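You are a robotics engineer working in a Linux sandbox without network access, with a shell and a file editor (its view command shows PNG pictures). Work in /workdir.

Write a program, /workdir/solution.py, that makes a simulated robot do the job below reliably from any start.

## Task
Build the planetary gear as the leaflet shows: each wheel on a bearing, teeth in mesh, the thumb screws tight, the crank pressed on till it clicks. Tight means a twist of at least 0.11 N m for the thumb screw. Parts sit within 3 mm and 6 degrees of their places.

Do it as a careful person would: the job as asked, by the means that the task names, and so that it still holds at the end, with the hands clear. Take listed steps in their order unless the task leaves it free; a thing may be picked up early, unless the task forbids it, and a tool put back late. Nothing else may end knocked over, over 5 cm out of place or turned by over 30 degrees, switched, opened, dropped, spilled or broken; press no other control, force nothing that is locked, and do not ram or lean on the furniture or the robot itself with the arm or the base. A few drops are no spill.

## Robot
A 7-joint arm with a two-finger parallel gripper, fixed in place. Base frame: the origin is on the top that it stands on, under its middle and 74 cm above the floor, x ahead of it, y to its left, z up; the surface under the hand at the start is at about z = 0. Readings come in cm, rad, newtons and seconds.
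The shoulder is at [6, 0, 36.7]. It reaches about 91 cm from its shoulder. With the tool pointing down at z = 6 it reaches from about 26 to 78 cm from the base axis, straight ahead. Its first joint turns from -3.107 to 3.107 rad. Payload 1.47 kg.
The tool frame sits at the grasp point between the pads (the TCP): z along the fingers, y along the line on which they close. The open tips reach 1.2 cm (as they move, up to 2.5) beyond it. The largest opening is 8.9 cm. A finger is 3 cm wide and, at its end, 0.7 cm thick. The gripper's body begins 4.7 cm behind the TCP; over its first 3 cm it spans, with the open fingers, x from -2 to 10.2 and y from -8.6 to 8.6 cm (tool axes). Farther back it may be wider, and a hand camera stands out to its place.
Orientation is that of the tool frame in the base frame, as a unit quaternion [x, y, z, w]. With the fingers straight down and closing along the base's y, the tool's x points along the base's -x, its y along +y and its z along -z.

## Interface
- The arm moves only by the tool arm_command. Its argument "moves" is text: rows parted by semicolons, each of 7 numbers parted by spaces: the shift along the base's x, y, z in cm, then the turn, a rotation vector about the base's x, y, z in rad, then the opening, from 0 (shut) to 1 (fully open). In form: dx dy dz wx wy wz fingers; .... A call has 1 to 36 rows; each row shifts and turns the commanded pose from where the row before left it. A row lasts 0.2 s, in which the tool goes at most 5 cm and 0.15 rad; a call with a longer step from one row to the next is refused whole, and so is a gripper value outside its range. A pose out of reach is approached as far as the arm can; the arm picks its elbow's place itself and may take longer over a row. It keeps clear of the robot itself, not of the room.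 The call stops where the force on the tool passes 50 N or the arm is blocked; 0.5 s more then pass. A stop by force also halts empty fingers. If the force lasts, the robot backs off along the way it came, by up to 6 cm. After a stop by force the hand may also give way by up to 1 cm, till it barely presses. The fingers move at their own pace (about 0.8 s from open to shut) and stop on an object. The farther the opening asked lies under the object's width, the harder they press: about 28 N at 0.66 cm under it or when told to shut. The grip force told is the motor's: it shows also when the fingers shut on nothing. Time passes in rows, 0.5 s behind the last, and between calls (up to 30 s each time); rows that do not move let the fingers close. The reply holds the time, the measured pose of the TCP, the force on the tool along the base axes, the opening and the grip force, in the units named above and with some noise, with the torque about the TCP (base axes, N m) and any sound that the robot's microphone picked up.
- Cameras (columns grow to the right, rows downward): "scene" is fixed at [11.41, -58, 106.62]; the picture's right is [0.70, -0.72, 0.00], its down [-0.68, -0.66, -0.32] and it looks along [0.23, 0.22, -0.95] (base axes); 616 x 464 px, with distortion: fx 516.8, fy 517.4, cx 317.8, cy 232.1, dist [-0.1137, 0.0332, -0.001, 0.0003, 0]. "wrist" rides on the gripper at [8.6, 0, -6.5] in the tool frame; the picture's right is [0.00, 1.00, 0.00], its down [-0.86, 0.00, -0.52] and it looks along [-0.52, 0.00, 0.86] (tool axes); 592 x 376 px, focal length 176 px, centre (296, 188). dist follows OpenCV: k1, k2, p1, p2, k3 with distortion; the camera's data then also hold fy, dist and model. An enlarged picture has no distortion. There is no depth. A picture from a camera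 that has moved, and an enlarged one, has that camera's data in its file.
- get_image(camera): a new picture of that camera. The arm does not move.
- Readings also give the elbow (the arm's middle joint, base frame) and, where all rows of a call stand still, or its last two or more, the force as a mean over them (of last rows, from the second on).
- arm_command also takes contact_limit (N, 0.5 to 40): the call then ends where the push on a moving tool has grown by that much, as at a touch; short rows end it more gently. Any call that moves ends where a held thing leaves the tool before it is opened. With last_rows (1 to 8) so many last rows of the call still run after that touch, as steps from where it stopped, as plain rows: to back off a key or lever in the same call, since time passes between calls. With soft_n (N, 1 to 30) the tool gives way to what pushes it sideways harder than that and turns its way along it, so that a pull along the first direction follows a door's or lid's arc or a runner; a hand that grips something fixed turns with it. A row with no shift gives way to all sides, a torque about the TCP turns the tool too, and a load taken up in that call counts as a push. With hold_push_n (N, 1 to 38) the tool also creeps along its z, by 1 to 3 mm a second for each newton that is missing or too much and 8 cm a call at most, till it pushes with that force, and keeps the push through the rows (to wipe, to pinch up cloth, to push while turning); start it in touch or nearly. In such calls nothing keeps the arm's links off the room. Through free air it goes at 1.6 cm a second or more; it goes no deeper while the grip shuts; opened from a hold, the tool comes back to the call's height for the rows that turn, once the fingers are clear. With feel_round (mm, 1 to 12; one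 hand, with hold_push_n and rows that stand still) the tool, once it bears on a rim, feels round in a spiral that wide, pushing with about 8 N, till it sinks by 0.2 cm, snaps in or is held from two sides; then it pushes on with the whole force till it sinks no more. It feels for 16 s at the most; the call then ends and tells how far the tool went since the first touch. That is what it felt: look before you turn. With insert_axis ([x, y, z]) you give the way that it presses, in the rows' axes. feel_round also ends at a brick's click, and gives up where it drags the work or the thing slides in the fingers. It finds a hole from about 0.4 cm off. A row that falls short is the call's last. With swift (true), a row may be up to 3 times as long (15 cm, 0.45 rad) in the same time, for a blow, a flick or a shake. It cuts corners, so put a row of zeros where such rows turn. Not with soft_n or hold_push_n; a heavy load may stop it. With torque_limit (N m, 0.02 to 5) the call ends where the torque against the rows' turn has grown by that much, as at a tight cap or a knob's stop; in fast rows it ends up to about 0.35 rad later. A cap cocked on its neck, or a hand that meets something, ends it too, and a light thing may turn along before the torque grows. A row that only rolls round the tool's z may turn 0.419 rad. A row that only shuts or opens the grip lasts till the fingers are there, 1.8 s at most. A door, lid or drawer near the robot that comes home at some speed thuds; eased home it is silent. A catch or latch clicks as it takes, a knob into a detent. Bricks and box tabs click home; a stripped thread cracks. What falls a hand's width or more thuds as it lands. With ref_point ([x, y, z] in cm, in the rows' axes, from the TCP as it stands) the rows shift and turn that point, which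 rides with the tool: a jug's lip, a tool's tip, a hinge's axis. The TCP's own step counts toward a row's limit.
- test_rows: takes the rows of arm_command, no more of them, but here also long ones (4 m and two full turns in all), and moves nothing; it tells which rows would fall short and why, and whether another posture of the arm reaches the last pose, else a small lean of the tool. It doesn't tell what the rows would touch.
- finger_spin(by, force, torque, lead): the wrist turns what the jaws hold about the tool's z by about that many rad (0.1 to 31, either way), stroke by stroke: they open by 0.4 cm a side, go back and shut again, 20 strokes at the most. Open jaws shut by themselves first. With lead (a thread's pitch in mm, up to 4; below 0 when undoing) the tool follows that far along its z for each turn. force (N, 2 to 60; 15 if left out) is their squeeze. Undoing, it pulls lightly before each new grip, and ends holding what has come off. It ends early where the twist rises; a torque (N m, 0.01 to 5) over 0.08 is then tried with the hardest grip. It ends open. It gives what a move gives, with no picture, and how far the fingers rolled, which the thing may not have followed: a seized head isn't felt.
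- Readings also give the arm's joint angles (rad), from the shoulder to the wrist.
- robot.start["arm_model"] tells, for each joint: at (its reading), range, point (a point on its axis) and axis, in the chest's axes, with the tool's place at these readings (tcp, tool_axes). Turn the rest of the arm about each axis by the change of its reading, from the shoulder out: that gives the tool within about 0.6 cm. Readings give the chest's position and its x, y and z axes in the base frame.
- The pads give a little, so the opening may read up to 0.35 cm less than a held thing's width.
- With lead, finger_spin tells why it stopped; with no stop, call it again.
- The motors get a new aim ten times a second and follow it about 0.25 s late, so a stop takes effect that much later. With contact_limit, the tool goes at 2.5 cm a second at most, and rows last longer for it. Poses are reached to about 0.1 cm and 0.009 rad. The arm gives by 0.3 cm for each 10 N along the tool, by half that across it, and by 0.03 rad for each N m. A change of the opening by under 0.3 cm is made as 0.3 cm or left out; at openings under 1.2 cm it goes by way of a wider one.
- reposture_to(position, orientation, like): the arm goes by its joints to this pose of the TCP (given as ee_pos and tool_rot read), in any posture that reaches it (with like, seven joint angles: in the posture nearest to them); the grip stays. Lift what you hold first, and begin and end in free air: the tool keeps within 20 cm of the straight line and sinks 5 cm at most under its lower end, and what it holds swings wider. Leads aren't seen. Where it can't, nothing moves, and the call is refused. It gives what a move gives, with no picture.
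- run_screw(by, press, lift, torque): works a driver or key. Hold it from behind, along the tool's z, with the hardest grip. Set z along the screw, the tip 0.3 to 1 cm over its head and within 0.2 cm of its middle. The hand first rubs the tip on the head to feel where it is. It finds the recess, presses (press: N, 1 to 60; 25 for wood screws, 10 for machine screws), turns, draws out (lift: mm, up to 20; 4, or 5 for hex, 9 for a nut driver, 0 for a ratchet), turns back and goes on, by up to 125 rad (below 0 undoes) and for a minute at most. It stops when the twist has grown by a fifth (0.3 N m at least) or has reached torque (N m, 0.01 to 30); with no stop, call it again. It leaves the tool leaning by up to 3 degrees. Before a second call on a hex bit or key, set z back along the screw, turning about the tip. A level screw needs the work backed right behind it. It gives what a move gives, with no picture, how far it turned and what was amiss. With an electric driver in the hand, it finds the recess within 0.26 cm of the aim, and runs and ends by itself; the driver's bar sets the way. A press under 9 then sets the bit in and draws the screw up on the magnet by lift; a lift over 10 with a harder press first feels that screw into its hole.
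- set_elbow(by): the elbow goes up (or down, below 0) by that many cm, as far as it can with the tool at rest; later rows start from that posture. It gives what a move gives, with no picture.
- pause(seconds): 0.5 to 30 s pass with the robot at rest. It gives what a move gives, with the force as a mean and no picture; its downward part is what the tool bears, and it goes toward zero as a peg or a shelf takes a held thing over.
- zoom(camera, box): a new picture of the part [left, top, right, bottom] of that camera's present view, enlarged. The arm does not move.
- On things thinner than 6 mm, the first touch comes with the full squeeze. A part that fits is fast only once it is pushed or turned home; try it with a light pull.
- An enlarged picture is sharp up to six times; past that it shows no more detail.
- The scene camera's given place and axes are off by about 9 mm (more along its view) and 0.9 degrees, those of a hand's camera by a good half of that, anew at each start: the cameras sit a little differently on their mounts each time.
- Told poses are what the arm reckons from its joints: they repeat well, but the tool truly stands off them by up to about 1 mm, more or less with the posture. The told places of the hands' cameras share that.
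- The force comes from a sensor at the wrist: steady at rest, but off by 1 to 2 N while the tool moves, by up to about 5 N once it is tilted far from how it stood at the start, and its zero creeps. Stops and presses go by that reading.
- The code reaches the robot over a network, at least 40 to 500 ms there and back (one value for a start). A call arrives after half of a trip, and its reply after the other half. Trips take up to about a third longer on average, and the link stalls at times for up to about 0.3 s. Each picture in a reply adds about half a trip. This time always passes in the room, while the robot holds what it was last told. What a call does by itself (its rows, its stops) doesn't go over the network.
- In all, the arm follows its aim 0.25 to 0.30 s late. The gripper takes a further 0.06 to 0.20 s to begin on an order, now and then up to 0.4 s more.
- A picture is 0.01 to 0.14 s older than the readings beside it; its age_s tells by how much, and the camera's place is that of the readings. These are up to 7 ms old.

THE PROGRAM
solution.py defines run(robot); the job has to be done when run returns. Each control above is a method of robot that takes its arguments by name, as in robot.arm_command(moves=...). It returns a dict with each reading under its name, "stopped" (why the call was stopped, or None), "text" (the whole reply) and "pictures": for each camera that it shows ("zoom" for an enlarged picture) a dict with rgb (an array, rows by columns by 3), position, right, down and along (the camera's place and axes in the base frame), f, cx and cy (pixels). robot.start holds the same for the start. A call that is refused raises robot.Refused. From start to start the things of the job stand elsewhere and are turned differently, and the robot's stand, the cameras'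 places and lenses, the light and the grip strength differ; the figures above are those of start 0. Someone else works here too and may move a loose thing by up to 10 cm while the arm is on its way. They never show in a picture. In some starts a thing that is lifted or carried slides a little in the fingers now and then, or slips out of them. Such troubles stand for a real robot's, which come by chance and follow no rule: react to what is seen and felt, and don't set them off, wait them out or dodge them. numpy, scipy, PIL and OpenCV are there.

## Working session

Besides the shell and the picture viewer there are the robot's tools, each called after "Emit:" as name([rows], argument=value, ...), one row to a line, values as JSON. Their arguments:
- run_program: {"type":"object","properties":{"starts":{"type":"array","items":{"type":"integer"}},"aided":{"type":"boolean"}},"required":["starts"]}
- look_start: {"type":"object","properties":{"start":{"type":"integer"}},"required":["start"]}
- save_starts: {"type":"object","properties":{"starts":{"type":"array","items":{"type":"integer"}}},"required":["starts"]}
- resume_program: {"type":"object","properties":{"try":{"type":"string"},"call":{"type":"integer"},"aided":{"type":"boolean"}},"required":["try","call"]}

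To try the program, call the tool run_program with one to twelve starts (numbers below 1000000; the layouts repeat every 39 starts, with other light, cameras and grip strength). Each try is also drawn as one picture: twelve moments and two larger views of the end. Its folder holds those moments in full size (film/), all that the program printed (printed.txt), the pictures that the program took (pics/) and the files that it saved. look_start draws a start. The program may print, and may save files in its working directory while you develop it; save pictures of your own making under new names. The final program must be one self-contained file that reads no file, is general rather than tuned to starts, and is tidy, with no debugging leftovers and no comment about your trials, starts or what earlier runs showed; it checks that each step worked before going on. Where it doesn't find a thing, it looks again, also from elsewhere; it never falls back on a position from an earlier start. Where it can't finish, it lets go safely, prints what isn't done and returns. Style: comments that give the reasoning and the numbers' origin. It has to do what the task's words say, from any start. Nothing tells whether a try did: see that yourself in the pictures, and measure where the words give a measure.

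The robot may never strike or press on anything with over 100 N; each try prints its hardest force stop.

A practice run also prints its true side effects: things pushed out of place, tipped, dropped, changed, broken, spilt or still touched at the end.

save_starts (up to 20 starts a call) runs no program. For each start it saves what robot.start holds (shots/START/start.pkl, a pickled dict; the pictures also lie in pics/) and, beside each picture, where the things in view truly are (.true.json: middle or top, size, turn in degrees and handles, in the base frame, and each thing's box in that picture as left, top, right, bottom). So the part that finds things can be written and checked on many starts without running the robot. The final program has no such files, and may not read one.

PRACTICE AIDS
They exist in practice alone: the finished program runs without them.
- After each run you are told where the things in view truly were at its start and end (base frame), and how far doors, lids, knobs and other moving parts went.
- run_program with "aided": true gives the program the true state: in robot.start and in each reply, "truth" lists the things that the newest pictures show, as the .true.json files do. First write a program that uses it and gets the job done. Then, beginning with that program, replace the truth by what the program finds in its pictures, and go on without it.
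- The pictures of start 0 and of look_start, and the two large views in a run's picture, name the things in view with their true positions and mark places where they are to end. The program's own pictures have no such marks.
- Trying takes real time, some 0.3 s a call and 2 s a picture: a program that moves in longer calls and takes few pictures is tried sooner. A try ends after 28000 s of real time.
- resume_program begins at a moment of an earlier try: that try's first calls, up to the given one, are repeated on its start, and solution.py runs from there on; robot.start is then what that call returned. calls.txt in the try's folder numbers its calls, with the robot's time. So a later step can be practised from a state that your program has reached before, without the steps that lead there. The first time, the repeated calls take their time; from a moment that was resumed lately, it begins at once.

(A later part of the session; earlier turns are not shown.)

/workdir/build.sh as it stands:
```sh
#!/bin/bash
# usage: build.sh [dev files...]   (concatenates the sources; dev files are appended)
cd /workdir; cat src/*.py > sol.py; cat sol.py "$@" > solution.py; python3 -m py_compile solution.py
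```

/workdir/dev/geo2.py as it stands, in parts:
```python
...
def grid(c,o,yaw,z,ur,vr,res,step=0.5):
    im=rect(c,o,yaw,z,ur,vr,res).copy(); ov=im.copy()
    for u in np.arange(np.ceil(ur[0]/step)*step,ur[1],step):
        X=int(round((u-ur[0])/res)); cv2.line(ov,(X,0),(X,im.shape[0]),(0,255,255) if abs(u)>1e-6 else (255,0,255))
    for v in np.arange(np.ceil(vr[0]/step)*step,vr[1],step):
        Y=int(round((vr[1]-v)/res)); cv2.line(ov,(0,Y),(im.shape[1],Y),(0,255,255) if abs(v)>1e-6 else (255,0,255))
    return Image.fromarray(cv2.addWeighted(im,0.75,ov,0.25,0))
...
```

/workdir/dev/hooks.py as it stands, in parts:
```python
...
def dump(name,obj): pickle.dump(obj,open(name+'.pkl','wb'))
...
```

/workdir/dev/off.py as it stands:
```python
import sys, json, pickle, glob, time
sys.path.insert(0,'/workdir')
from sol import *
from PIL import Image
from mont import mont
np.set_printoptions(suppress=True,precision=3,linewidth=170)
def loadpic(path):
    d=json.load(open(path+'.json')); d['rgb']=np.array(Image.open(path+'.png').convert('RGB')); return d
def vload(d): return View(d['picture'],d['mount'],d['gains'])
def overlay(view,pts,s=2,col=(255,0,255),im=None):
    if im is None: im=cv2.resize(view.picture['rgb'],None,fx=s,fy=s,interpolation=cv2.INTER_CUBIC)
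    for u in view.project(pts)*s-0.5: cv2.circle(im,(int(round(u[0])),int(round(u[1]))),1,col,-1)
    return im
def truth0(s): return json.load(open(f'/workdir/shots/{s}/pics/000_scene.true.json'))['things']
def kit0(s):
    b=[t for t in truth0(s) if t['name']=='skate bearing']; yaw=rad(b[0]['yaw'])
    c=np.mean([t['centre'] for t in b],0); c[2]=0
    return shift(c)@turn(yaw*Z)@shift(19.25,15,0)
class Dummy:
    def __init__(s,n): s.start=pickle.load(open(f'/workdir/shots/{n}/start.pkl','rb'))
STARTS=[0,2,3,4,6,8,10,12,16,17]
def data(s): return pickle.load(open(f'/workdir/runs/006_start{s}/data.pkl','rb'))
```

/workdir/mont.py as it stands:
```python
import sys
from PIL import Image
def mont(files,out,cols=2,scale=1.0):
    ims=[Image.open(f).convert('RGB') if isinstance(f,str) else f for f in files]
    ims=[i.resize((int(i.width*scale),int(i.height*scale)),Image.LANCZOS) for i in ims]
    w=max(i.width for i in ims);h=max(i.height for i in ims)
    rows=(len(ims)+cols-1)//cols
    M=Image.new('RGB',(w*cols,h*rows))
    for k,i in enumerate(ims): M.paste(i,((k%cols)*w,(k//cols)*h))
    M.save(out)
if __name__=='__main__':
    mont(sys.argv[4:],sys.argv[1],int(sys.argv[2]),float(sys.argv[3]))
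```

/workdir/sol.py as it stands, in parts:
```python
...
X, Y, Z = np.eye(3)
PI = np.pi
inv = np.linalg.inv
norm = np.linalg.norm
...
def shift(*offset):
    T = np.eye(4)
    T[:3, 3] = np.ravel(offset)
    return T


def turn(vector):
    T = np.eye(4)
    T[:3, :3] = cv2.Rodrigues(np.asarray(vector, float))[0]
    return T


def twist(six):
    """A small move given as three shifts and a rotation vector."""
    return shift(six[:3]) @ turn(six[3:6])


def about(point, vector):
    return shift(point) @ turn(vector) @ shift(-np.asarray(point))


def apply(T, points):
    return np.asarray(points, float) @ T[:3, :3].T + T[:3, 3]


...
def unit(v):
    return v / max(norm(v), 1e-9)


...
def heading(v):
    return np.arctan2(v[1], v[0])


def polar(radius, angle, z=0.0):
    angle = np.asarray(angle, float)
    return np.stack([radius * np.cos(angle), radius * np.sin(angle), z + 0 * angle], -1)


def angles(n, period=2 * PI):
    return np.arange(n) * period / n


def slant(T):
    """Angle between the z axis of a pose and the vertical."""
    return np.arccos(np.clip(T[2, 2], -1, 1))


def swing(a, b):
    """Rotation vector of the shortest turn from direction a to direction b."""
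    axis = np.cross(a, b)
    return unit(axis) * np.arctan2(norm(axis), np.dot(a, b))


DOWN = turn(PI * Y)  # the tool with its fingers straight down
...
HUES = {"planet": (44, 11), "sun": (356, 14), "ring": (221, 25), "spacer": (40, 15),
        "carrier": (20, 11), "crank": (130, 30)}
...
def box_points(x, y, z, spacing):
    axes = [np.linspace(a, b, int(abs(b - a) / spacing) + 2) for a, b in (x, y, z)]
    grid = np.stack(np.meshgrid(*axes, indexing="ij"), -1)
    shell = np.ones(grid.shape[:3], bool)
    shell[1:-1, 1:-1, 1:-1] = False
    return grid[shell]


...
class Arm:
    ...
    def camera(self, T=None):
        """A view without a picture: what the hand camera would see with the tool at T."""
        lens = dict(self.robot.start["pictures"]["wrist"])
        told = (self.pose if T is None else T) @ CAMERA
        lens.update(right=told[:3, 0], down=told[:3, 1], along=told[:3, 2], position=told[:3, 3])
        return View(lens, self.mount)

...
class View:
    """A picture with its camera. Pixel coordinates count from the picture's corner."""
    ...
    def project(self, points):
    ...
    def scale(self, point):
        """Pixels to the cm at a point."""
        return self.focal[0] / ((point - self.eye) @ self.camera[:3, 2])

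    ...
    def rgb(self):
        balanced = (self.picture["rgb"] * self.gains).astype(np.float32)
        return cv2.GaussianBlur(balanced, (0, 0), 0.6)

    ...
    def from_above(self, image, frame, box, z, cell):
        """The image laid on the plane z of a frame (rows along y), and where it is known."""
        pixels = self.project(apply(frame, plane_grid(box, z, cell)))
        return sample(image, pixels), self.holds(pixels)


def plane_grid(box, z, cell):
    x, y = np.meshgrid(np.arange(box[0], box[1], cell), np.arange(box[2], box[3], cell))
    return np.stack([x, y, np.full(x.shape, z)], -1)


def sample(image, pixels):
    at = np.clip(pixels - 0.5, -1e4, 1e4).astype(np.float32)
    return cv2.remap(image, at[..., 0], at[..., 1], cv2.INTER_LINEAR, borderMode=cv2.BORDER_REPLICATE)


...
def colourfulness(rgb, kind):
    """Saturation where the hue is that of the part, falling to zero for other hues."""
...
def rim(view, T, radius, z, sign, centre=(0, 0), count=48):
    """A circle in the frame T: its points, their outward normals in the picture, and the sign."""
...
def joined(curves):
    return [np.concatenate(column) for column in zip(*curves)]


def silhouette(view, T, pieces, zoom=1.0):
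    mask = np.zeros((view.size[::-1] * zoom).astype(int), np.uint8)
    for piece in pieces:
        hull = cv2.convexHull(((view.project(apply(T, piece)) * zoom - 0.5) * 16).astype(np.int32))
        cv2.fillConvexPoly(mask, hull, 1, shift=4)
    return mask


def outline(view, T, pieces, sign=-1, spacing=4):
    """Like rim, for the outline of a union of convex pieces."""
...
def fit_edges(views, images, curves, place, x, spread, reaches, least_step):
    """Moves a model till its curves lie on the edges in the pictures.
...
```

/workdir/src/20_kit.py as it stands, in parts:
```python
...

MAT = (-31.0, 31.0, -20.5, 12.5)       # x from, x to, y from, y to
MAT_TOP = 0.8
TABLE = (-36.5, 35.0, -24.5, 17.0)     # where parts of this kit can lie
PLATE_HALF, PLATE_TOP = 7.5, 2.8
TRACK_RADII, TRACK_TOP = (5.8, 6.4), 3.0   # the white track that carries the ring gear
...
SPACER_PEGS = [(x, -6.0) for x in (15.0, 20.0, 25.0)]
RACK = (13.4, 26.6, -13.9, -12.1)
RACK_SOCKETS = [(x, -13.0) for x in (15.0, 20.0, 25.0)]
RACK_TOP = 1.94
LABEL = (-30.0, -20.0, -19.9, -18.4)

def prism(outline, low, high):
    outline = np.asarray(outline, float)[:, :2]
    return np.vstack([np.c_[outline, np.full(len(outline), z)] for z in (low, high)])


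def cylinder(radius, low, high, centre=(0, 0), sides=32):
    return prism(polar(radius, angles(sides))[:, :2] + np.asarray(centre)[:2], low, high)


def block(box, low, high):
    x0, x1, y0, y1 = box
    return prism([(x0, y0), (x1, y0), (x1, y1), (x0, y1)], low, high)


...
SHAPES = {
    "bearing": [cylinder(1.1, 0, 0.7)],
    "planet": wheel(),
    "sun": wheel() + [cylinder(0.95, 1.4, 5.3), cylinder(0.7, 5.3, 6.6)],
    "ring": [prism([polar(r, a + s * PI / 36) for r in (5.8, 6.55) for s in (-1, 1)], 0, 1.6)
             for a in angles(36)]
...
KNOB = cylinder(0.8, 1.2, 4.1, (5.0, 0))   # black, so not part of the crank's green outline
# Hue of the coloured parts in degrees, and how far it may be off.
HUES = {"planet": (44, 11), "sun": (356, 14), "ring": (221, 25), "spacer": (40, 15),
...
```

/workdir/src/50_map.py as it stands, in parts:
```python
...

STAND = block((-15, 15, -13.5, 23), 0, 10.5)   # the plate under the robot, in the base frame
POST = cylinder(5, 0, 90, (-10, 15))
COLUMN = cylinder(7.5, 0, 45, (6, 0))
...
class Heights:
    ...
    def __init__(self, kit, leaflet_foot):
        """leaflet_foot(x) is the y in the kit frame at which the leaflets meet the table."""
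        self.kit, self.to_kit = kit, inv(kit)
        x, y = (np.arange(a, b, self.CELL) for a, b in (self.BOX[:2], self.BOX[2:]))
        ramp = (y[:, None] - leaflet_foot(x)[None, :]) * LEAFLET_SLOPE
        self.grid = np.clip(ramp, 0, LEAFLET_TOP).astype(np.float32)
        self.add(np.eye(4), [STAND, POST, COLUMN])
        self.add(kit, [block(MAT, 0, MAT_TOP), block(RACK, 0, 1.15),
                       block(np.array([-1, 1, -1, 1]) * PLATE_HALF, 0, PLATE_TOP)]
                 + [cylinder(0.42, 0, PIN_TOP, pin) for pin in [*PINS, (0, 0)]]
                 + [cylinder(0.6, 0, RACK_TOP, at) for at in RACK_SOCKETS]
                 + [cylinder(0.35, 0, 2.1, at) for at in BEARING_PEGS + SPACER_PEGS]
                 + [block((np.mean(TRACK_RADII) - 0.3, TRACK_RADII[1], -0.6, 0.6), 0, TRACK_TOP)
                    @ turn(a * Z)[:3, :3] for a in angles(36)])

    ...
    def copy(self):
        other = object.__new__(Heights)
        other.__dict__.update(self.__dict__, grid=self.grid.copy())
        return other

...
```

View /workdir/v/a.png

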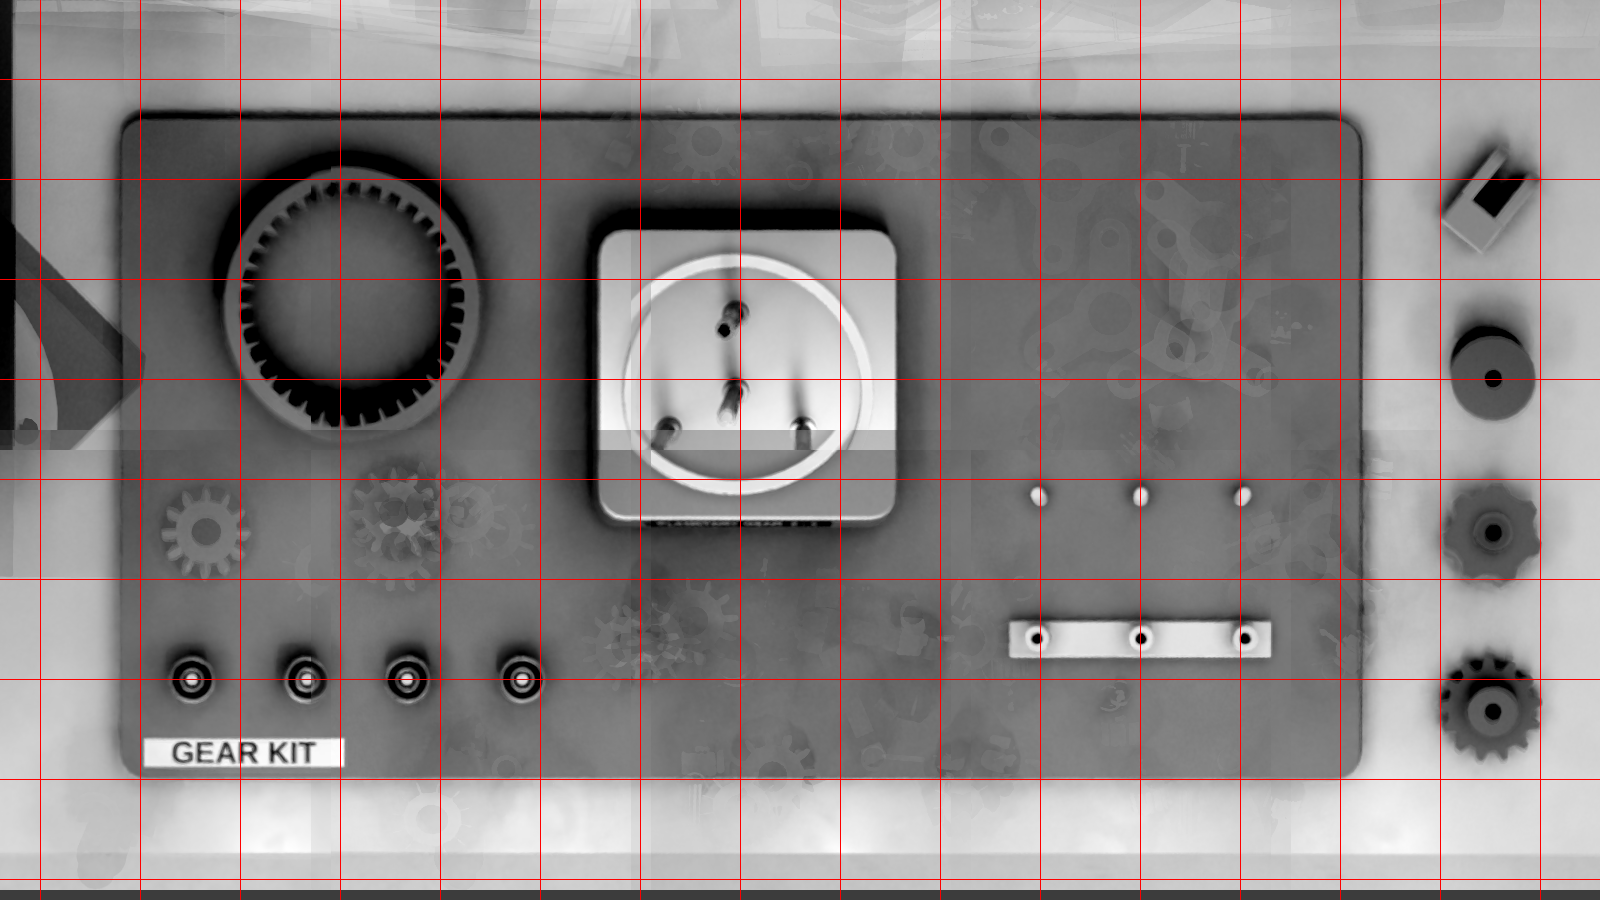

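```bash
cd /workdir && sed -i 's/^MAT = (-31.0, 31.0, -20.5, 12.5) /MAT = (-31.0, 31.0, -20.0, 13.0) /; s/^LABEL = .*/LABEL = (-29.9, -19.7, -19.5, -17.9)/; s/^RACK = .*/RACK = (13.5, 26.5, -13.9, -12.1)/; s/^TABLE = .*/TABLE_EDGE = -24.0/' src/20_kit.py && cat > src/46_survey.py <<'E'
# ---------------------------------------------------------------- finding the loose parts

class Thing:
    """Something loose: a part whose pose has been measured, or as yet only a patch in the survey."""

    def __init__(self, kind, pose, solid=None, merit=1.0):
        self.kind, self.pose, self.merit = kind, pose, merit
        self.measured = solid is None
        self.solid = SOLIDS[kind] if solid is None else solid

    @property
    def points(self):
        return apply(self.pose, np.vstack(self.solid))

    @property
    def middle(self):
        points = self.points
        return (points.min(0) + points.max(0)) / 2


# One enlarged picture of a tile resolves 0.7 mm, a third of the pitch of a screw's knurl.
TILES = [(x, x + 16, y, y + 22) for y, xs in ((-25, (-37, -21, -5, 11, 27)), (-3, (27, 11, -5, -21, -37)))
         for x in xs]
# Area of a part seen from above in cm2, and the greatest height that it may reach.
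PATCHES = {"planet": (9.5, 3.2), "spacer": (1.8, 3.1), "sun": (13, 7.6), "ring": (42, 3.2),
           "carrier": (22, 2.2), "crank": (10, 3.6)}


def disc(radius):
    return cv2.getStructuringElement(cv2.MORPH_ELLIPSE, (2 * int(radius) + 1,) * 2)


def saturation(rgb):
    return 1 - (rgb.min(-1) + 10) / (rgb.max(-1) + 10)


class Survey:
    """Maps of the table, in the kit frame, of the parts' colours and of fine grey detail."""

    BOX, CELL, LEVEL = (-37, 43, -25, 19), 1 / 16, 1.6

    def __init__(self, kit):
        self.kit = kit
        self.grid = plane_grid(self.BOX, self.LEVEL, self.CELL)
        self.maps = {name: np.zeros(self.grid.shape[:2], np.float32)
                     for name in (*PATCHES, "stripes", "seal")}

    def furniture(self, view):
        """Where the picture shows the kit's own fittings and edges, or the robot's stand."""
        x0, x1, y0, y1 = MAT
        rims = [block(box, 0, MAT_TOP) for box in ((x0, x1, y0, y0), (x0, x1, y1, y1), (x0, x0, y0, y1), (x1, x1, y0, y1))]
        pieces = rims + [block(LABEL, MAT_TOP, MAT_TOP), block(RACK, MAT_TOP, 1.15), block((-50, 55, -35, TABLE_EDGE), 0, 0),
                         block(PLATE, MAT_TOP, PLATE_TOP), cylinder(4.5, PLATE_TOP, 10)]
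        pieces += [cylinder(0.6, MAT_TOP, RACK_TOP, at) for at in RACK_SOCKETS]
        pieces += [cylinder(0.3, MAT_TOP, 2.0, at) for at in SPACER_PEGS]
        mask = silhouette(view, self.kit, pieces)
        stand = apply(np.eye(4), box_points(*STAND, 3))
        stand = stand[(stand - view.eye) @ view.camera[:3, 2] > 3]
        return mask | silhouette(view, np.eye(4), [stand]) if len(stand) > 2 else mask

    def add(self, tile, view):
        box = np.array(tile) + [-2, 2, -2, 2]
        flat = functools.partial(view.from_above, frame=self.kit, box=box, z=self.LEVEL, cell=self.CELL)
        layers = {kind: flat(colourfulness(view.rgb, kind))[0] for kind in PATCHES}
        light, known = flat(view.light)
        covered = flat(self.furniture(view) | (saturation(view.rgb) > 0.3))[0]
        free = (known & (cv2.dilate(covered, disc(0.3 / self.CELL)) == 0)).astype(np.float32)
        layers["stripes"] = knurl(light, 1 / self.CELL, free)
        layers["seal"] = seal(light, 1 / self.CELL)
        margin = int(2 / self.CELL)
        column, row = ((np.array(tile[::2]) - self.BOX[::2]) / self.CELL).astype(int)
        for name, layer in layers.items():
            layer = (layer * known)[margin:-margin, margin:-margin]
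            self.maps[name][row:row + layer.shape[0], column:column + layer.shape[1]] = layer

    def patch(self, kind, outline, height, merit):
        middle = outline.mean(0) * [1, 1, 0]
        # The sheets behind the mat and the row of spares beside it have like colours.
        merit *= 0.3 if middle[0] > MAT[1] + 4.5 or middle[1] > MAT[3] + 3 else 1
        return Thing(kind, self.kit @ shift(middle), [prism(outline - middle, 0, height)], merit)

    def things(self):
        found = []
        for kind, (area, height) in PATCHES.items():
            mask = cv2.morphologyEx((self.maps[kind] > 0.33).astype(np.uint8), cv2.MORPH_CLOSE, disc(2))
            count, labels, stats, _ = cv2.connectedComponentsWithStats(mask)
            for label in range(1, count):
                share = stats[label, cv2.CC_STAT_AREA] * self.CELL ** 2 / area
                if share > 0.3 and (kind != "spacer" or share < 2.7):
                    points = self.grid[labels == label].astype(np.float32)
                    hull = points[cv2.convexHull(points[:, :2].copy(), returnPoints=False).ravel()]
                    found.append(self.patch(kind, hull, height, min(share, 1 / share)))
        taken = np.zeros(self.grid.shape[:2], bool)
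        for kind, name, least in (("bearing", "seal", 0.45), ("screw", "stripes", 0.012)):
            score = self.maps[name]
            peaks = np.argwhere((score == cv2.dilate(score, np.ones((15, 15)))) & (score > least))
            for row, column in sorted(peaks, key=lambda at: -score[tuple(at)])[:12]:
                if not taken[row, column]:
                    at = self.grid[row, column]
                    taken |= norm(self.grid - at, axis=-1) < 1.8
                    found.append(self.patch(kind, at + polar(1.25, angles(12)), 2.8, score[row, column] / least))
        return found


def knurl(light, scale, free=1.0):
    """How densely light and dark lines lie side by side; a lone edge gives little."""
    lines = cv2.GaussianBlur(light, (0, 0), 0.03 * scale) - cv2.GaussianBlur(light, (0, 0), 0.1 * scale)
    return cv2.GaussianBlur(np.minimum(abs(lines), 0.06) * free, (0, 0), 0.45 * scale)


def seal(light, scale):
    """Likeness to the face of a bearing: a dark seal between two steel rings."""
    radius = norm(plane_grid((-1.1, 1.11, -1.1, 1.11), 0, 1 / scale), axis=-1)
    dark = (radius > SEAL[0]) & (radius < SEAL[1])
    steel = (radius > 0.4) & (radius < 1.08) & ~dark
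    area = (dark | steel).astype(np.float32)
    pattern = (steel / steel.sum() - dark / dark.sum()).astype(np.float32)
    mean, square = (cv2.filter2D(image, -1, area / area.sum()) for image in (light, light ** 2))
    return cv2.filter2D(light, -1, pattern) / (2 * np.sqrt(np.maximum(square - mean ** 2, 0)) + 0.05)


E
python3 - <<'E'
s=open('/workdir/src/20_kit.py').read()
s=s.replace("PLATE_HALF, PLATE_TOP = 7.5, 2.8","PLATE, PLATE_TOP = (-7.5, 7.5, -7.5, 7.5), 2.8")
s=s.replace("# Hue of the","SOLIDS = dict(SHAPES, crank=SHAPES[\"crank\"] + [KNOB])\nSEAL = (0.605, 0.914)                      # radii of the dark ring on a bearing's face\n# Hue of the")
s=s.replace("def prism(","# The plate under the robot, in the base frame: from and to along x, y and z.\nSTAND = ((-15, 15), (-13.5, 23), (0, 10.5))\n\n\ndef prism(",1).replace("\n\n\n# The plate under","\n# The plate under")
open('/workdir/src/20_kit.py','w').write(s)
s=open('/workdir/src/50_map.py').read()
s=s.replace("STAND = block((-15, 15, -13.5, 23), 0, 10.5)   # the plate under the robot, in the base frame\n","")
s=s.replace("[STAND, POST, COLUMN]","[box_points(*STAND, 50), POST, COLUMN]").replace("block(np.array([-1, 1, -1, 1]) * PLATE_HALF, 0, PLATE_TOP)","block(PLATE, 0, PLATE_TOP)")
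open('/workdir/src/50_map.py','w').write(s)
E
./build.sh; cat >> dev/off.py <<'E'
KIND={'skate bearing':'bearing','planet gear':'planet','sun gear':'sun','ring gear':'ring','brass spacer':'spacer','carrier bridge':'carrier','thumb screw':'screw','crank':'crank','hand crank':'crank'}
E
cat > dev/t_survey.py <<'E'
import sys; sys.path.insert(0,'/workdir/dev')
from off import *
ims=[]
for s in STARTS:
    D=data(s); t0=time.time(); S=Survey(D['kit'])
    for b,d in D['survey']: S.add(b,vload(d))
    T=S.things(); out={}
    tr=[t for t in D['truth'] if t['name'] in KIND]+[t for t,_ in D['close'] if t['name']=='crank']
    for th in sorted(T,key=lambda t:-t.merit):
        d=min(norm((np.array(t['centre'])-th.middle)[:2]) for t in tr if KIND[t['name']]==th.kind)
        k=apply(inv(D['kit']),th.middle)
        out.setdefault(th.kind,[]).append(f"{th.merit:.2f}"+(f"/{d:.1f}" if d<2.5 else f"X({k[0]:.0f},{k[1]:.0f})"))
    print(s,round(time.time()-t0,1),' | '.join(k[:3]+' '+' '.join(v) for k,v in sorted(out.items())))
    if s in (2,12): ims+=[Image.fromarray(np.clip(S.maps[n][::-1]*f,0,255).astype(np.uint8)) for n,f in(('stripes',6000),('seal',300))]
mont(ims,'v/a.png',2,0.7)
E
python3 dev/t_survey.py
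```

```text
0 2.6 bea 1.71/0.2 1.68/0.1 1.63/0.2 1.57/0.3 1.05X(24,7) | car 0.84/1.3 0.13X(-11,18) | cra 0.96/1.4 0.22X(37,0) | pla 0.86/0.2 0.81/0.1 0.81/0.2 0.29X(37,9) | rin 0.80/0.2 0.09X(37,-8) | scr 3.81/0.4 3.42/0.8 3.40/0.6 2.24X(20,-18) 0.66X(-26,17) 0.65X(-19,17) 0.65X(-16,17) 0.64X(-34,18) | spa 0.89/0.3 0.84/0.2 0.60/0.1 0.29X(37,-8) | sun 0.79/0.0 0.23X(37,-16)
2 2.4 bea 1.73/0.1 1.67/0.1 1.65/0.0 1.61/0.0 1.07X(16,10) | car 0.87/0.4 | cra 0.92/1.1 0.22X(38,0) | pla 0.88/0.2 0.80/0.2 0.79/0.2 0.30X(37,9) | rin 0.81/0.1 0.09X(37,-8) | scr 3.99/0.7 3.43/0.8 3.03/0.2 2.29X(-5,16) 2.28X(4,-18) 0.74X(-27,19) 0.72X(-20,18) 0.67X(-30,19) | spa 0.76/0.2 0.70/0.1 0.61/0.2 0.27X(38,-8) | sun 0.81/0.4 0.23X(37,-16)
3 2.3 bea 1.56/0.0 1.54/0.1 1.46/0.1 1.42/0.0 1.05X(19,4) | car 0.88/0.1 | cra 0.89/1.1 0.21X(38,1) | pla 0.85/0.2 0.83/0.1 0.81/0.1 0.29X(37,9) | rin 0.80/0.1 0.10X(38,-8) | scr 3.84/0.4 3.68/0.5 3.11/0.2 1.12X(14,17) 1.05X(11,17) 1.03X(25,19) 0.97X(15,19) | spa 0.98/0.0 0.77/0.1 0.50/0.0 0.26X(38,-8) | sun 0.88/0.1 0.23X(38,-16)
4 2.2 bea 1.76/0.1 1.71/0.1 1.71/0.2 1.67/0.2 | car 0.83/1.7 0.10X(-14,18) | cra 0.91/1.3 0.23X(37,1) | pla 0.90/0.1 0.80/0.2 0.78/0.1 0.29X(37,9) | rin 0.80/0.1 0.09X(37,-8) | scr 3.44/0.7 2.81/0.4 2.53/0.1 0.97X(5,19) 0.96X(18,18) 0.96X(17,19) 0.76X(37,17) | spa 0.91/0.3 0.78/0.2 0.70/0.4 0.29X(38,-8) | sun 0.93/0.9 0.23X(37,-16)
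6 2.2 bea 1.79/0.1 1.76/0.1 1.75/0.2 1.74/0.0 | car 0.88/0.1 | cra 0.96/1.2 0.22X(38,0) | pla 0.82/0.2 0.81/0.2 0.81/0.2 0.30X(37,9) | rin 0.80/0.1 0.09X(38,-8) | scr 4.02/0.5 3.97/0.5 3.76/0.4 2.67X(9,-16) 1.70X(-22,13) 1.63X(-25,13) 1.39X(-10,13) | spa 0.75/0.3 0.69/0.3 0.55/0.1 0.30X(38,-8) | sun 0.96/0.3 0.23X(37,-17)
8 2.1 bea 1.82/0.2 1.81/0.2 1.78/0.2 1.78/0.2 1.07X(30,-8) | car 0.82/0.6 | cra 0.90/1.0 0.22X(38,0) | pla 0.85/0.3 0.84/0.3 0.80/0.2 0.29X(37,9) | rin 0.80/0.1 | scr 3.48/0.5 3.32/0.7 2.90X(-2,14) 2.86/0.4 0.99X(18,18) 0.98X(16,18) 0.97X(6,17) | spa 0.86/0.3 0.77/0.4 0.72/0.2 0.29X(38,-8) | sun 0.79/0.1 0.23X(37,-16)
10 2.2 bea 1.74/0.2 1.71/0.1 1.67/0.3 1.65/0.1 1.10X(29,-9) | car 0.85/0.2 | cra 0.89/2.3 0.22X(38,0) | pla 0.88/0.1 0.80/0.2 0.75/0.2 0.29X(38,9) | rin 0.81/0.1 0.09X(37,-8) | scr 3.91/0.4 3.59/0.7 3.40/0.1 2.08X(-5,-12) 1.81X(-5,-10) 1.11X(-25,13) 1.01X(-23,13) | spa 0.87/0.3 0.80X(27,-10) 0.78/0.4 0.68/0.4 0.27X(38,-8) | sun 0.94/0.1 0.23X(37,-17)
12 2.2 bea 1.77/0.0 1.76/0.1 1.74/0.2 1.72/0.1 | car 0.90/1.6 | cra 0.96/1.6 0.22X(38,0) | pla 0.88/0.2 0.83/0.1 0.80/0.2 0.29X(37,9) | rin 0.83/0.2 0.09X(38,-8) | scr 3.79/0.7 3.66/0.8 3.59/0.2 2.72X(10,0) 2.03X(12,-1) 1.25X(4,13) | spa 0.93/0.4 0.66/0.2 0.64/0.2 0.27X(38,-8) | sun 0.95/0.0 0.23X(37,-16)
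16 2.2 bea 1.67/0.1 1.60/0.1 1.50/0.1 1.46/0.1 1.24X(14,10) | car 0.82/1.2 | cra 0.97/0.6 0.22X(38,0) | pla 0.85/0.1 0.85/0.1 0.78/0.1 0.29X(37,9) | rin 0.79/0.2 0.09X(37,-8) | scr 4.00/0.9 3.59/0.6 3.17/0.2 0.72X(-29,19) 0.71X(-19,18) 0.71X(-22,18) | spa 0.95/0.2 0.89/0.3 0.70/0.1 0.28X(38,-8) 0.17X(-14,19) | sun 0.94/0.1 0.23X(37,-16)
17 2.4 bea 1.79/0.2 1.77/0.2 1.75/0.2 1.73/0.1 1.03X(16,14) | car 0.86/1.6 | cra 0.94/1.6 0.22X(37,1) | pla 0.78/0.1 0.77/0.2 0.71/0.0 0.29X(37,9) | rin 0.81/0.0 0.09X(37,-8) | scr 4.03/0.6 3.69/0.4 3.65/0.6 2.44X(1,-18) 0.73X(-32,18) 0.72X(-24,18) 0.71X(-17,18) 0.70X(-13,18) | spa 0.92/0.2 0.90/0.2 0.72/0.5 0.29X(38,-8) | sun 0.91/0.2 0.23X(37,-16)
```

```bash
cd /workdir && sed -i 's/("bearing", "seal", 0.45), ("screw", "stripes", 0.012)/("bearing", "seal", 0.57), ("screw", "stripes", 0.021)/' src/46_survey.py && ./build.sh && python3 - <<'E'
import sys; sys.path.insert(0,'/workdir/dev')
from off import *
ims=[]
for s in STARTS[:8]:
    for t,V in data(s)['close']:
        if t['name']=='thumb screw':
            for d in V:
                v=vload(d); c=v.project(np.array(t['centre'])); r=v.scale(np.array(t['centre']))*2
                ims.append(Image.fromarray(v.picture['rgb']).crop((c[0]-r,c[1]-r,c[0]+r,c[1]+r)).resize((200,200),Image.LANCZOS))
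mont(ims,'v/a.png',8)
E
```

```text
(no output)
```

View /workdir/v/a.png

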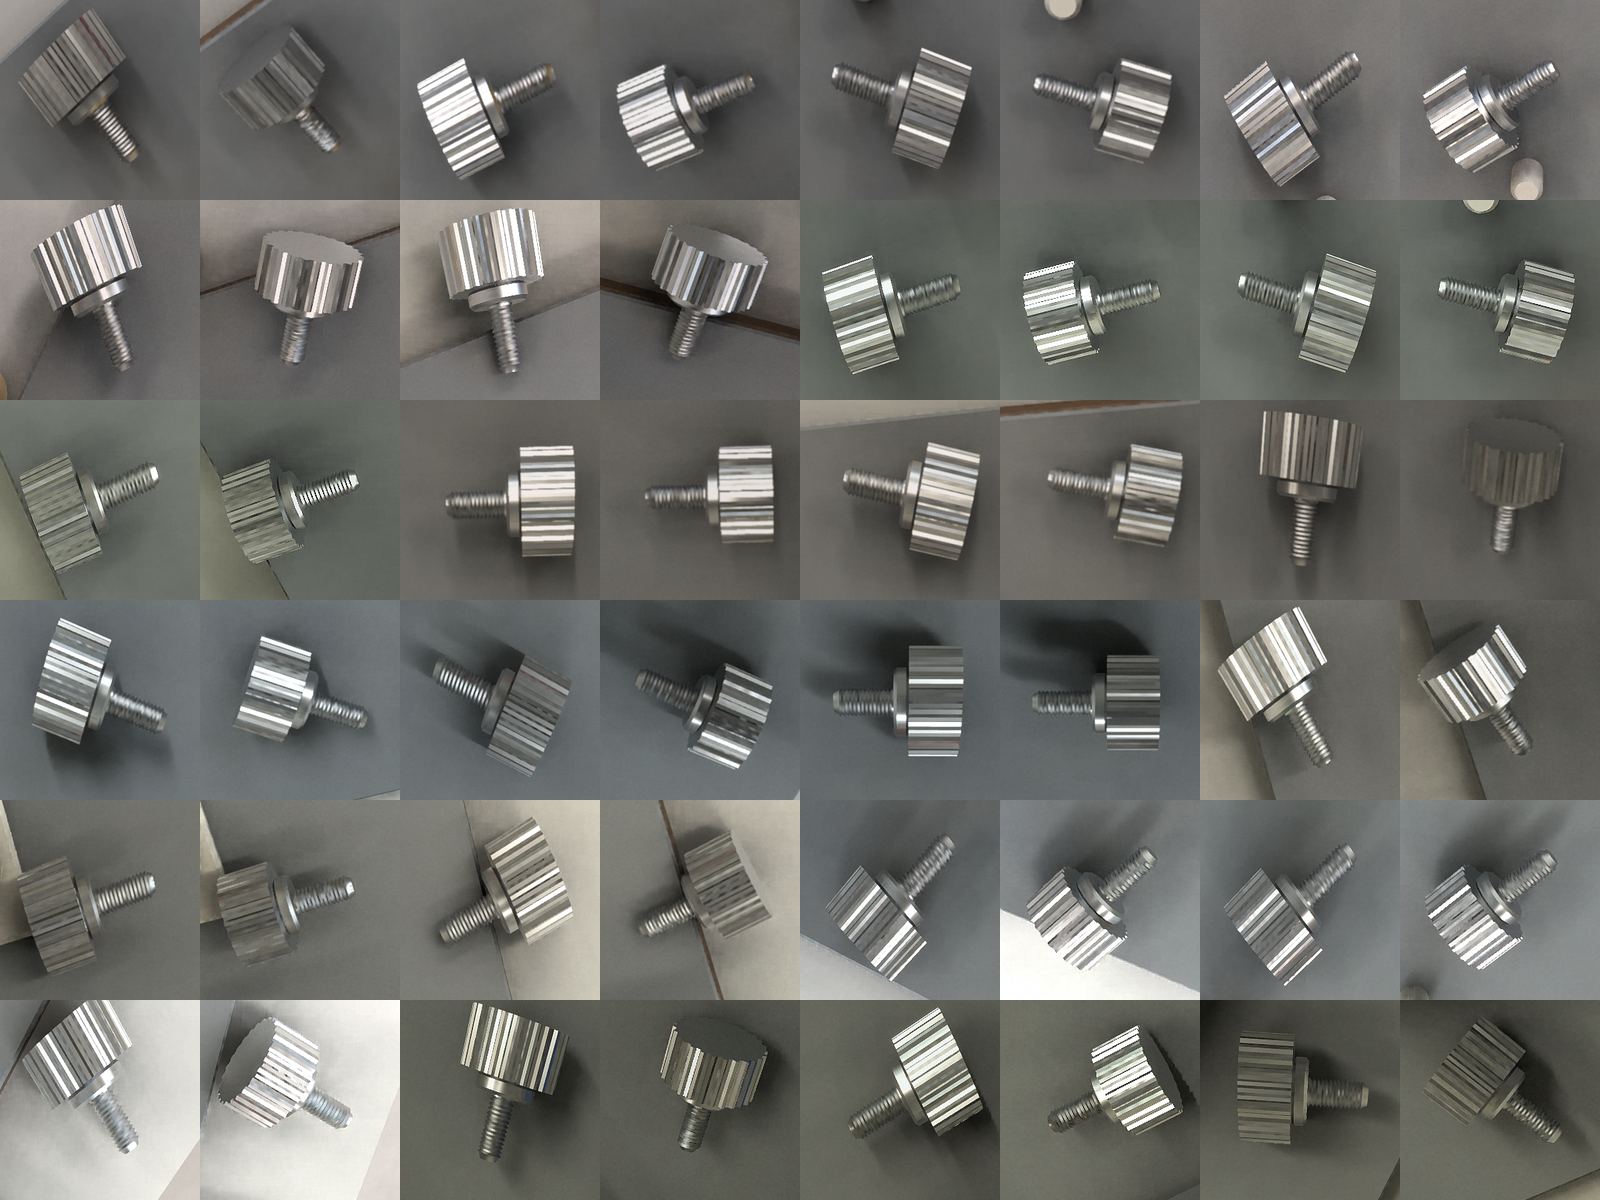

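```bash
cd /workdir && cat > src/47_measure.py <<'E'
# ---------------------------------------------------------------- measuring a part's pose

LYING = turn(PI / 2 * Y)
# How a part can rest: turns of its frame, and how many headings of each differ.
TILTS = [turn(polar(0.27, a)) for a in angles(6)]
RESTS = {
    "planet": [T @ turn(a * Z) for T in [np.eye(4)] + TILTS for a in angles(3, PI / 6)]
              + [turn(a * Z) @ LYING @ turn(PI / 12 * Z) for a in angles(8, PI)],
    "sun": [T @ turn(a * Z) for T in [np.eye(4)] + TILTS for a in angles(3, PI / 6)]
           + [turn(a * Z) @ turn(1.8 * Y) @ turn(PI / 12 * Z) for a in angles(16)],
    "ring": [turn(a * Z) for a in angles(3, PI / 18)],
    "carrier": [turn(a * Z) for a in angles(12, 2 * PI / 3)],
    "spacer": [np.eye(4)] + [turn(a * Z) @ LYING for a in angles(12, PI)],
    "screw": [np.eye(4), DOWN] + [turn(a * Z) @ turn(lean * Y) for a in angles(24) for lean in (PI / 2, 1.0)],
    "crank": [turn(a * Z) @ turn(roll * X) for a in angles(30) for roll in (0, PI / 2)],
}


def evidence(view, kind, point):
    """An image that is above 0.33 on a part: its colour or, for steel, its fine detail."""
    if kind in HUES:
        return colourfulness(view.rgb, kind)
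    slope = np.hypot(*np.gradient(view.light))
    detail = np.minimum(slope / max(0.02, 4 * np.median(slope)), 1) * (saturation(view.rgb) < 0.3)
    return 0.55 * cv2.GaussianBlur(detail.astype(np.float32), (0, 0), 0.07 * view.scale(point))


def blob(view, image, point, reach, solid):
    """The mask of the largest patch of the image within `reach` of a point, or None."""
    scale = view.scale(point)
    mask = cv2.morphologyEx((image > 0.33).astype(np.uint8), cv2.MORPH_CLOSE, disc(0.08 * scale))
    mask = cv2.morphologyEx(mask, cv2.MORPH_OPEN, disc(0.09 * scale))
    _, labels = cv2.connectedComponents(mask)
    near = cv2.circle(np.zeros_like(mask), tuple(int(v) for v in view.project(point)), int(reach * scale), 1, -1)
    counts = np.bincount(labels[(near & mask) > 0], minlength=1)
    if counts.max() < 0.3 * scale ** 2:
        return None
    mask = (labels == counts.argmax()).astype(np.uint8)
    if solid:
        cv2.drawContours(mask, cv2.findContours(mask, cv2.RETR_EXTERNAL, cv2.CHAIN_APPROX_SIMPLE)[0], -1, 1, -1)
    return mask


def centroid(mask):
    moments = cv2.moments(mask, binaryImage=True)
    return np.array([moments["m10"], moments["m01"]]) / max(moments["m00"], 1) + 0.5


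def meeting_point(views, pixels, near):
    """Where the rays through the pixels meet; `near` settles what they leave open."""
    across = [np.eye(3) - np.outer(ray, ray) for ray in map(View.ray, views, pixels)]
    return np.linalg.solve(sum(across) + 1e-3 * np.eye(3),
                           sum(A @ view.eye for A, view in zip(across, views)) + 1e-3 * near)


def overlap(views, masks, T, pieces):
    drawn = [silhouette(view, T, pieces, mask.shape[1] / view.size[0]) for view, mask in zip(views, masks)]
    return np.mean([(a & b).sum() / max((a | b).sum(), 1) for a, b in zip(drawn, masks)])


def seal_curves(view, T):
    return joined([rim(view, T, radius, 0.7, sign) for radius, sign in zip(SEAL, (-1, 1))])


def refine(kind, views, T, spread, reaches, hidden=None):
    """The pose near T at which the part's edges lie on those in the pictures, and their share.

    spread is how far T may be off along and about its own axes, through its middle; hidden(view)
    is a mask of what stands before the part."""
    middle = shift(np.vstack(SHAPES[kind]).mean(0) * Z)
    images = [colourfulness(view.rgb, kind) if kind in HUES else view.light for view in views]
    covers = {view: cv2.dilate(hidden(view), disc(5)) for view in views} if hidden else {}

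    def curves(view, pose):
        found = (seal_curves(view, pose) if kind == "bearing"
                 else outline(view, pose, SHAPES[kind], -1 if kind in HUES else 0))
        if hidden and len(found[0]):
            free = sample(covers[view], view.project(apply(pose, found[0]))[None])[0] == 0
            return [column[free] for column in found]
        return found

    def place(x):
        return T @ middle @ twist(x) @ inv(middle)

    x, share = fit_edges(views, images, curves, place, np.zeros(6), np.array(spread, float), reaches,
                         0.1 if kind in HUES else 0.05)
    return place(x), share


def squared_up(kind, views, T):
    """A part that is within the fit's noise (4 degrees) of standing or lying level does so."""
    axis = T[:3, 2]
    level_axis = Z * np.sign(axis[2]) if abs(axis[2]) > 0.7 else unit(axis * [1, 1, 0])
    span = norm(np.ptp(np.vstack(SHAPES[kind]), axis=0))
    if kind == "crank" and abs(axis[2]) < 0.7 or norm(swing(axis, level_axis)) > min(0.07, 0.25 / span):
        return T
    T = about(Thing(kind, T).middle, swing(axis, level_axis)) @ T
    rolled = turn(heading(T[2, :2]) * Z) if abs(axis[2]) < 0.7 and kind in ("spacer", "screw") else np.eye(4)
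    return refine(kind, views, T @ rolled, (0.2, 0.2, 0.2, 1e-4 if abs(axis[2]) > 0.7 else 0.05, 1e-4, 0.05), (3, 2))[0]


def measure_bearing(views, near):
    pixels = []
    for view in views:
        box, z = (near[0] - 3, near[0] + 3, near[1] - 3, near[1] + 3), 1.6
        score = seal(view.from_above(view.light, np.eye(4), box, z, 0.04)[0], 25)
        at = plane_grid(box, z, 0.04).reshape(-1, 3)[score.argmax()]
        pixels.append(view.project(at))
    T = shift(meeting_point(views, pixels, near) - 0.7 * Z)
    T, share = refine("bearing", views, T, (0.3, 0.3, 0.5, 0.2, 0.2, 1e-4), (6, 4, 3, 2, 2))
    return T, share


def measure(kind, views, near):
    """The pose of the part of that kind near a point, and a grade up to 1 for how well it fits."""
    if kind == "bearing":
        T, grade = measure_bearing(views, near)
        return squared_up(kind, views, T), grade
    pieces, zoom = SHAPES[kind], 0.25
    reach = norm(np.ptp(np.vstack(pieces), axis=0)[:2]) / 2.5 + 0.5
    masks = [blob(view, evidence(view, kind, near), near, reach, kind != "ring") for view in views]
    if any(mask is None for mask in masks):
        return None, 0.0
    target = meeting_point(views, [centroid(mask) for mask in masks], near)
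    small = [cv2.resize(mask, None, fx=zoom, fy=zoom, interpolation=cv2.INTER_AREA) for mask in masks]
    tries = []
    for rest in RESTS[kind]:
        T = shift(target - Thing(kind, rest, pieces).middle) @ rest
        drawn = [centroid(silhouette(view, T, pieces, zoom)) / zoom for view in views]
        T = shift(target - meeting_point(views, drawn, near)) @ T
        tries.append((overlap(views, small, T, pieces), T))
    fits = []
    for _, T in sorted(tries, key=lambda t: -t[0])[:4]:
        T, share = refine(kind, views, T, (0.4, 0.4, 0.4, 0.2, 0.2, 0.2), (10, 7, 5, 3, 3, 2, 2))
        fits.append((overlap(views, masks, T, pieces), share, T))
    covered, share, T = max(fits, key=lambda fit: fit[0] + 0.5 * fit[1])
    if kind == "crank":   # its green part looks the same from both faces; the knob is black
        sides = [T, T @ about((0, 0, 0.6), PI * X)]
        T = min(sides, key=lambda S: sum(view.light[silhouette(view, S, [KNOB]) > 0].mean() for view in views))
    return squared_up(kind, views, T), (covered + share) / 2


E
./build.sh; cat > dev/t_meas.py <<'E'
import sys; sys.path.insert(0,'/workdir/dev')
from off import *
kinds=sys.argv[1].split(','); ims=[]; R={}
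for s in STARTS:
    D=data(s)
    for t,V in D['close']:
        k=KIND[t['name']]
        if k not in kinds: continue
        views=[vload(d) for d in V]; c=np.array(t['centre']); near=c+[0.3,-0.3,0]; near[2]=1.6; t0=time.time()
        T,g=measure(k,views,near)
        if T is None: print(s,k,'none'); continue
        m=apply(T,(0,0,np.vstack(SHAPES[k])[:,2].max()/2)); R.setdefault(k,[]).append((s,T,V))
        print(s,k,len(V),f"g{g:.2f} tilt {np.degrees(slant(T)):.1f}/{t.get('tilt')} d",(m-c).round(2),f"low {Thing(k,T).points[:,2].min():.2f} {time.time()-t0:.1f}s")
        v=views[-1]; p=(seal_curves(v,T) if k=='bearing' else outline(v,T,SOLIDS[k]))[0]; im=overlay(v,apply(T,p),2)
        u=v.project(apply(T,p))*2; cc=(u.min(0)+u.max(0))/2; r=np.ptp(u,axis=0).max()*0.56
        ims.append(Image.fromarray(im).crop((cc[0]-r,cc[1]-r,cc[0]+r,cc[1]+r)).resize((int(sys.argv[2]),)*2,Image.LANCZOS))
mont(ims,'v/a.png',int(sys.argv[3])); pickle.dump(R,open('/tmp/fits.pkl','wb'))
E
python3 dev/t_meas.py sun,crank 380 5
```

```text
0 sun 2 g0.77 tilt 15.8/18 d [0.03 0.11 0.06] low 0.12 0.5s
0 crank 2 g0.94 tilt 95.3/None d [-0.91  0.07  0.51] low 0.85 0.5s
2 sun 2 g0.83 tilt 13.9/15 d [-0.03  0.13 -0.01] low -0.01 0.5s
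2 crank 2 g0.90 tilt 89.4/None d [0.39 1.15 0.51] low 0.89 0.4s
3 sun 2 g0.86 tilt 0.0/0 d [0.04 0.03 0.03] low 0.83 0.6s
3 crank 2 g0.76 tilt 89.4/None d [-0.29  3.18  0.87] low 1.00 0.5s
4 crank 2 g0.86 tilt 89.9/None d [-0.78  0.83  0.89] low 1.19 0.5s
4 sun 2 g0.78 tilt 17.2/20 d [-0.08  0.22 -0.03] low 0.01 0.6s
6 crank 2 g0.83 tilt 89.1/None d [-1.23  0.18  0.42] low 0.71 0.5s
6 sun 2 g0.82 tilt 0.0/0 d [-0.06  0.06  0.09] low 0.89 0.6s
8 sun 2 g0.86 tilt 16.0/16 d [-0.05  0.16  0.  ] low -0.04 0.6s
8 crank 2 g0.90 tilt 88.6/None d [-1.22 -1.03  0.15] low 0.05 0.4s
10 crank 2 g0.86 tilt 89.5/None d [ 4.46 -0.76  0.76] low 1.04 0.5s
10 sun 2 g0.87 tilt 0.0/0 d [0.09 0.11 0.05] low 0.85 0.6s
12 crank 2 g0.80 tilt 96.9/None d [-0.66  0.15  0.77] low 0.51 0.4s
12 sun 2 g0.91 tilt 0.0/0 d [-0.01 -0.12  0.01] low 0.81 0.6s
16 sun 2 g0.86 tilt 0.0/0 d [-0.07 -0.06 -0.09] low 0.71 0.5s
16 crank 2 g0.90 tilt 92.2/None d [-1.37  0.53  0.66] low 0.96 0.4s
17 sun 2 g0.89 tilt 0.0/0 d [ 0.1   0.06 -0.11] low 0.69 0.5s
17 crank 2 g0.92 tilt 91.0/None d [0.71 0.19 0.46] low 0.77 0.4s
```

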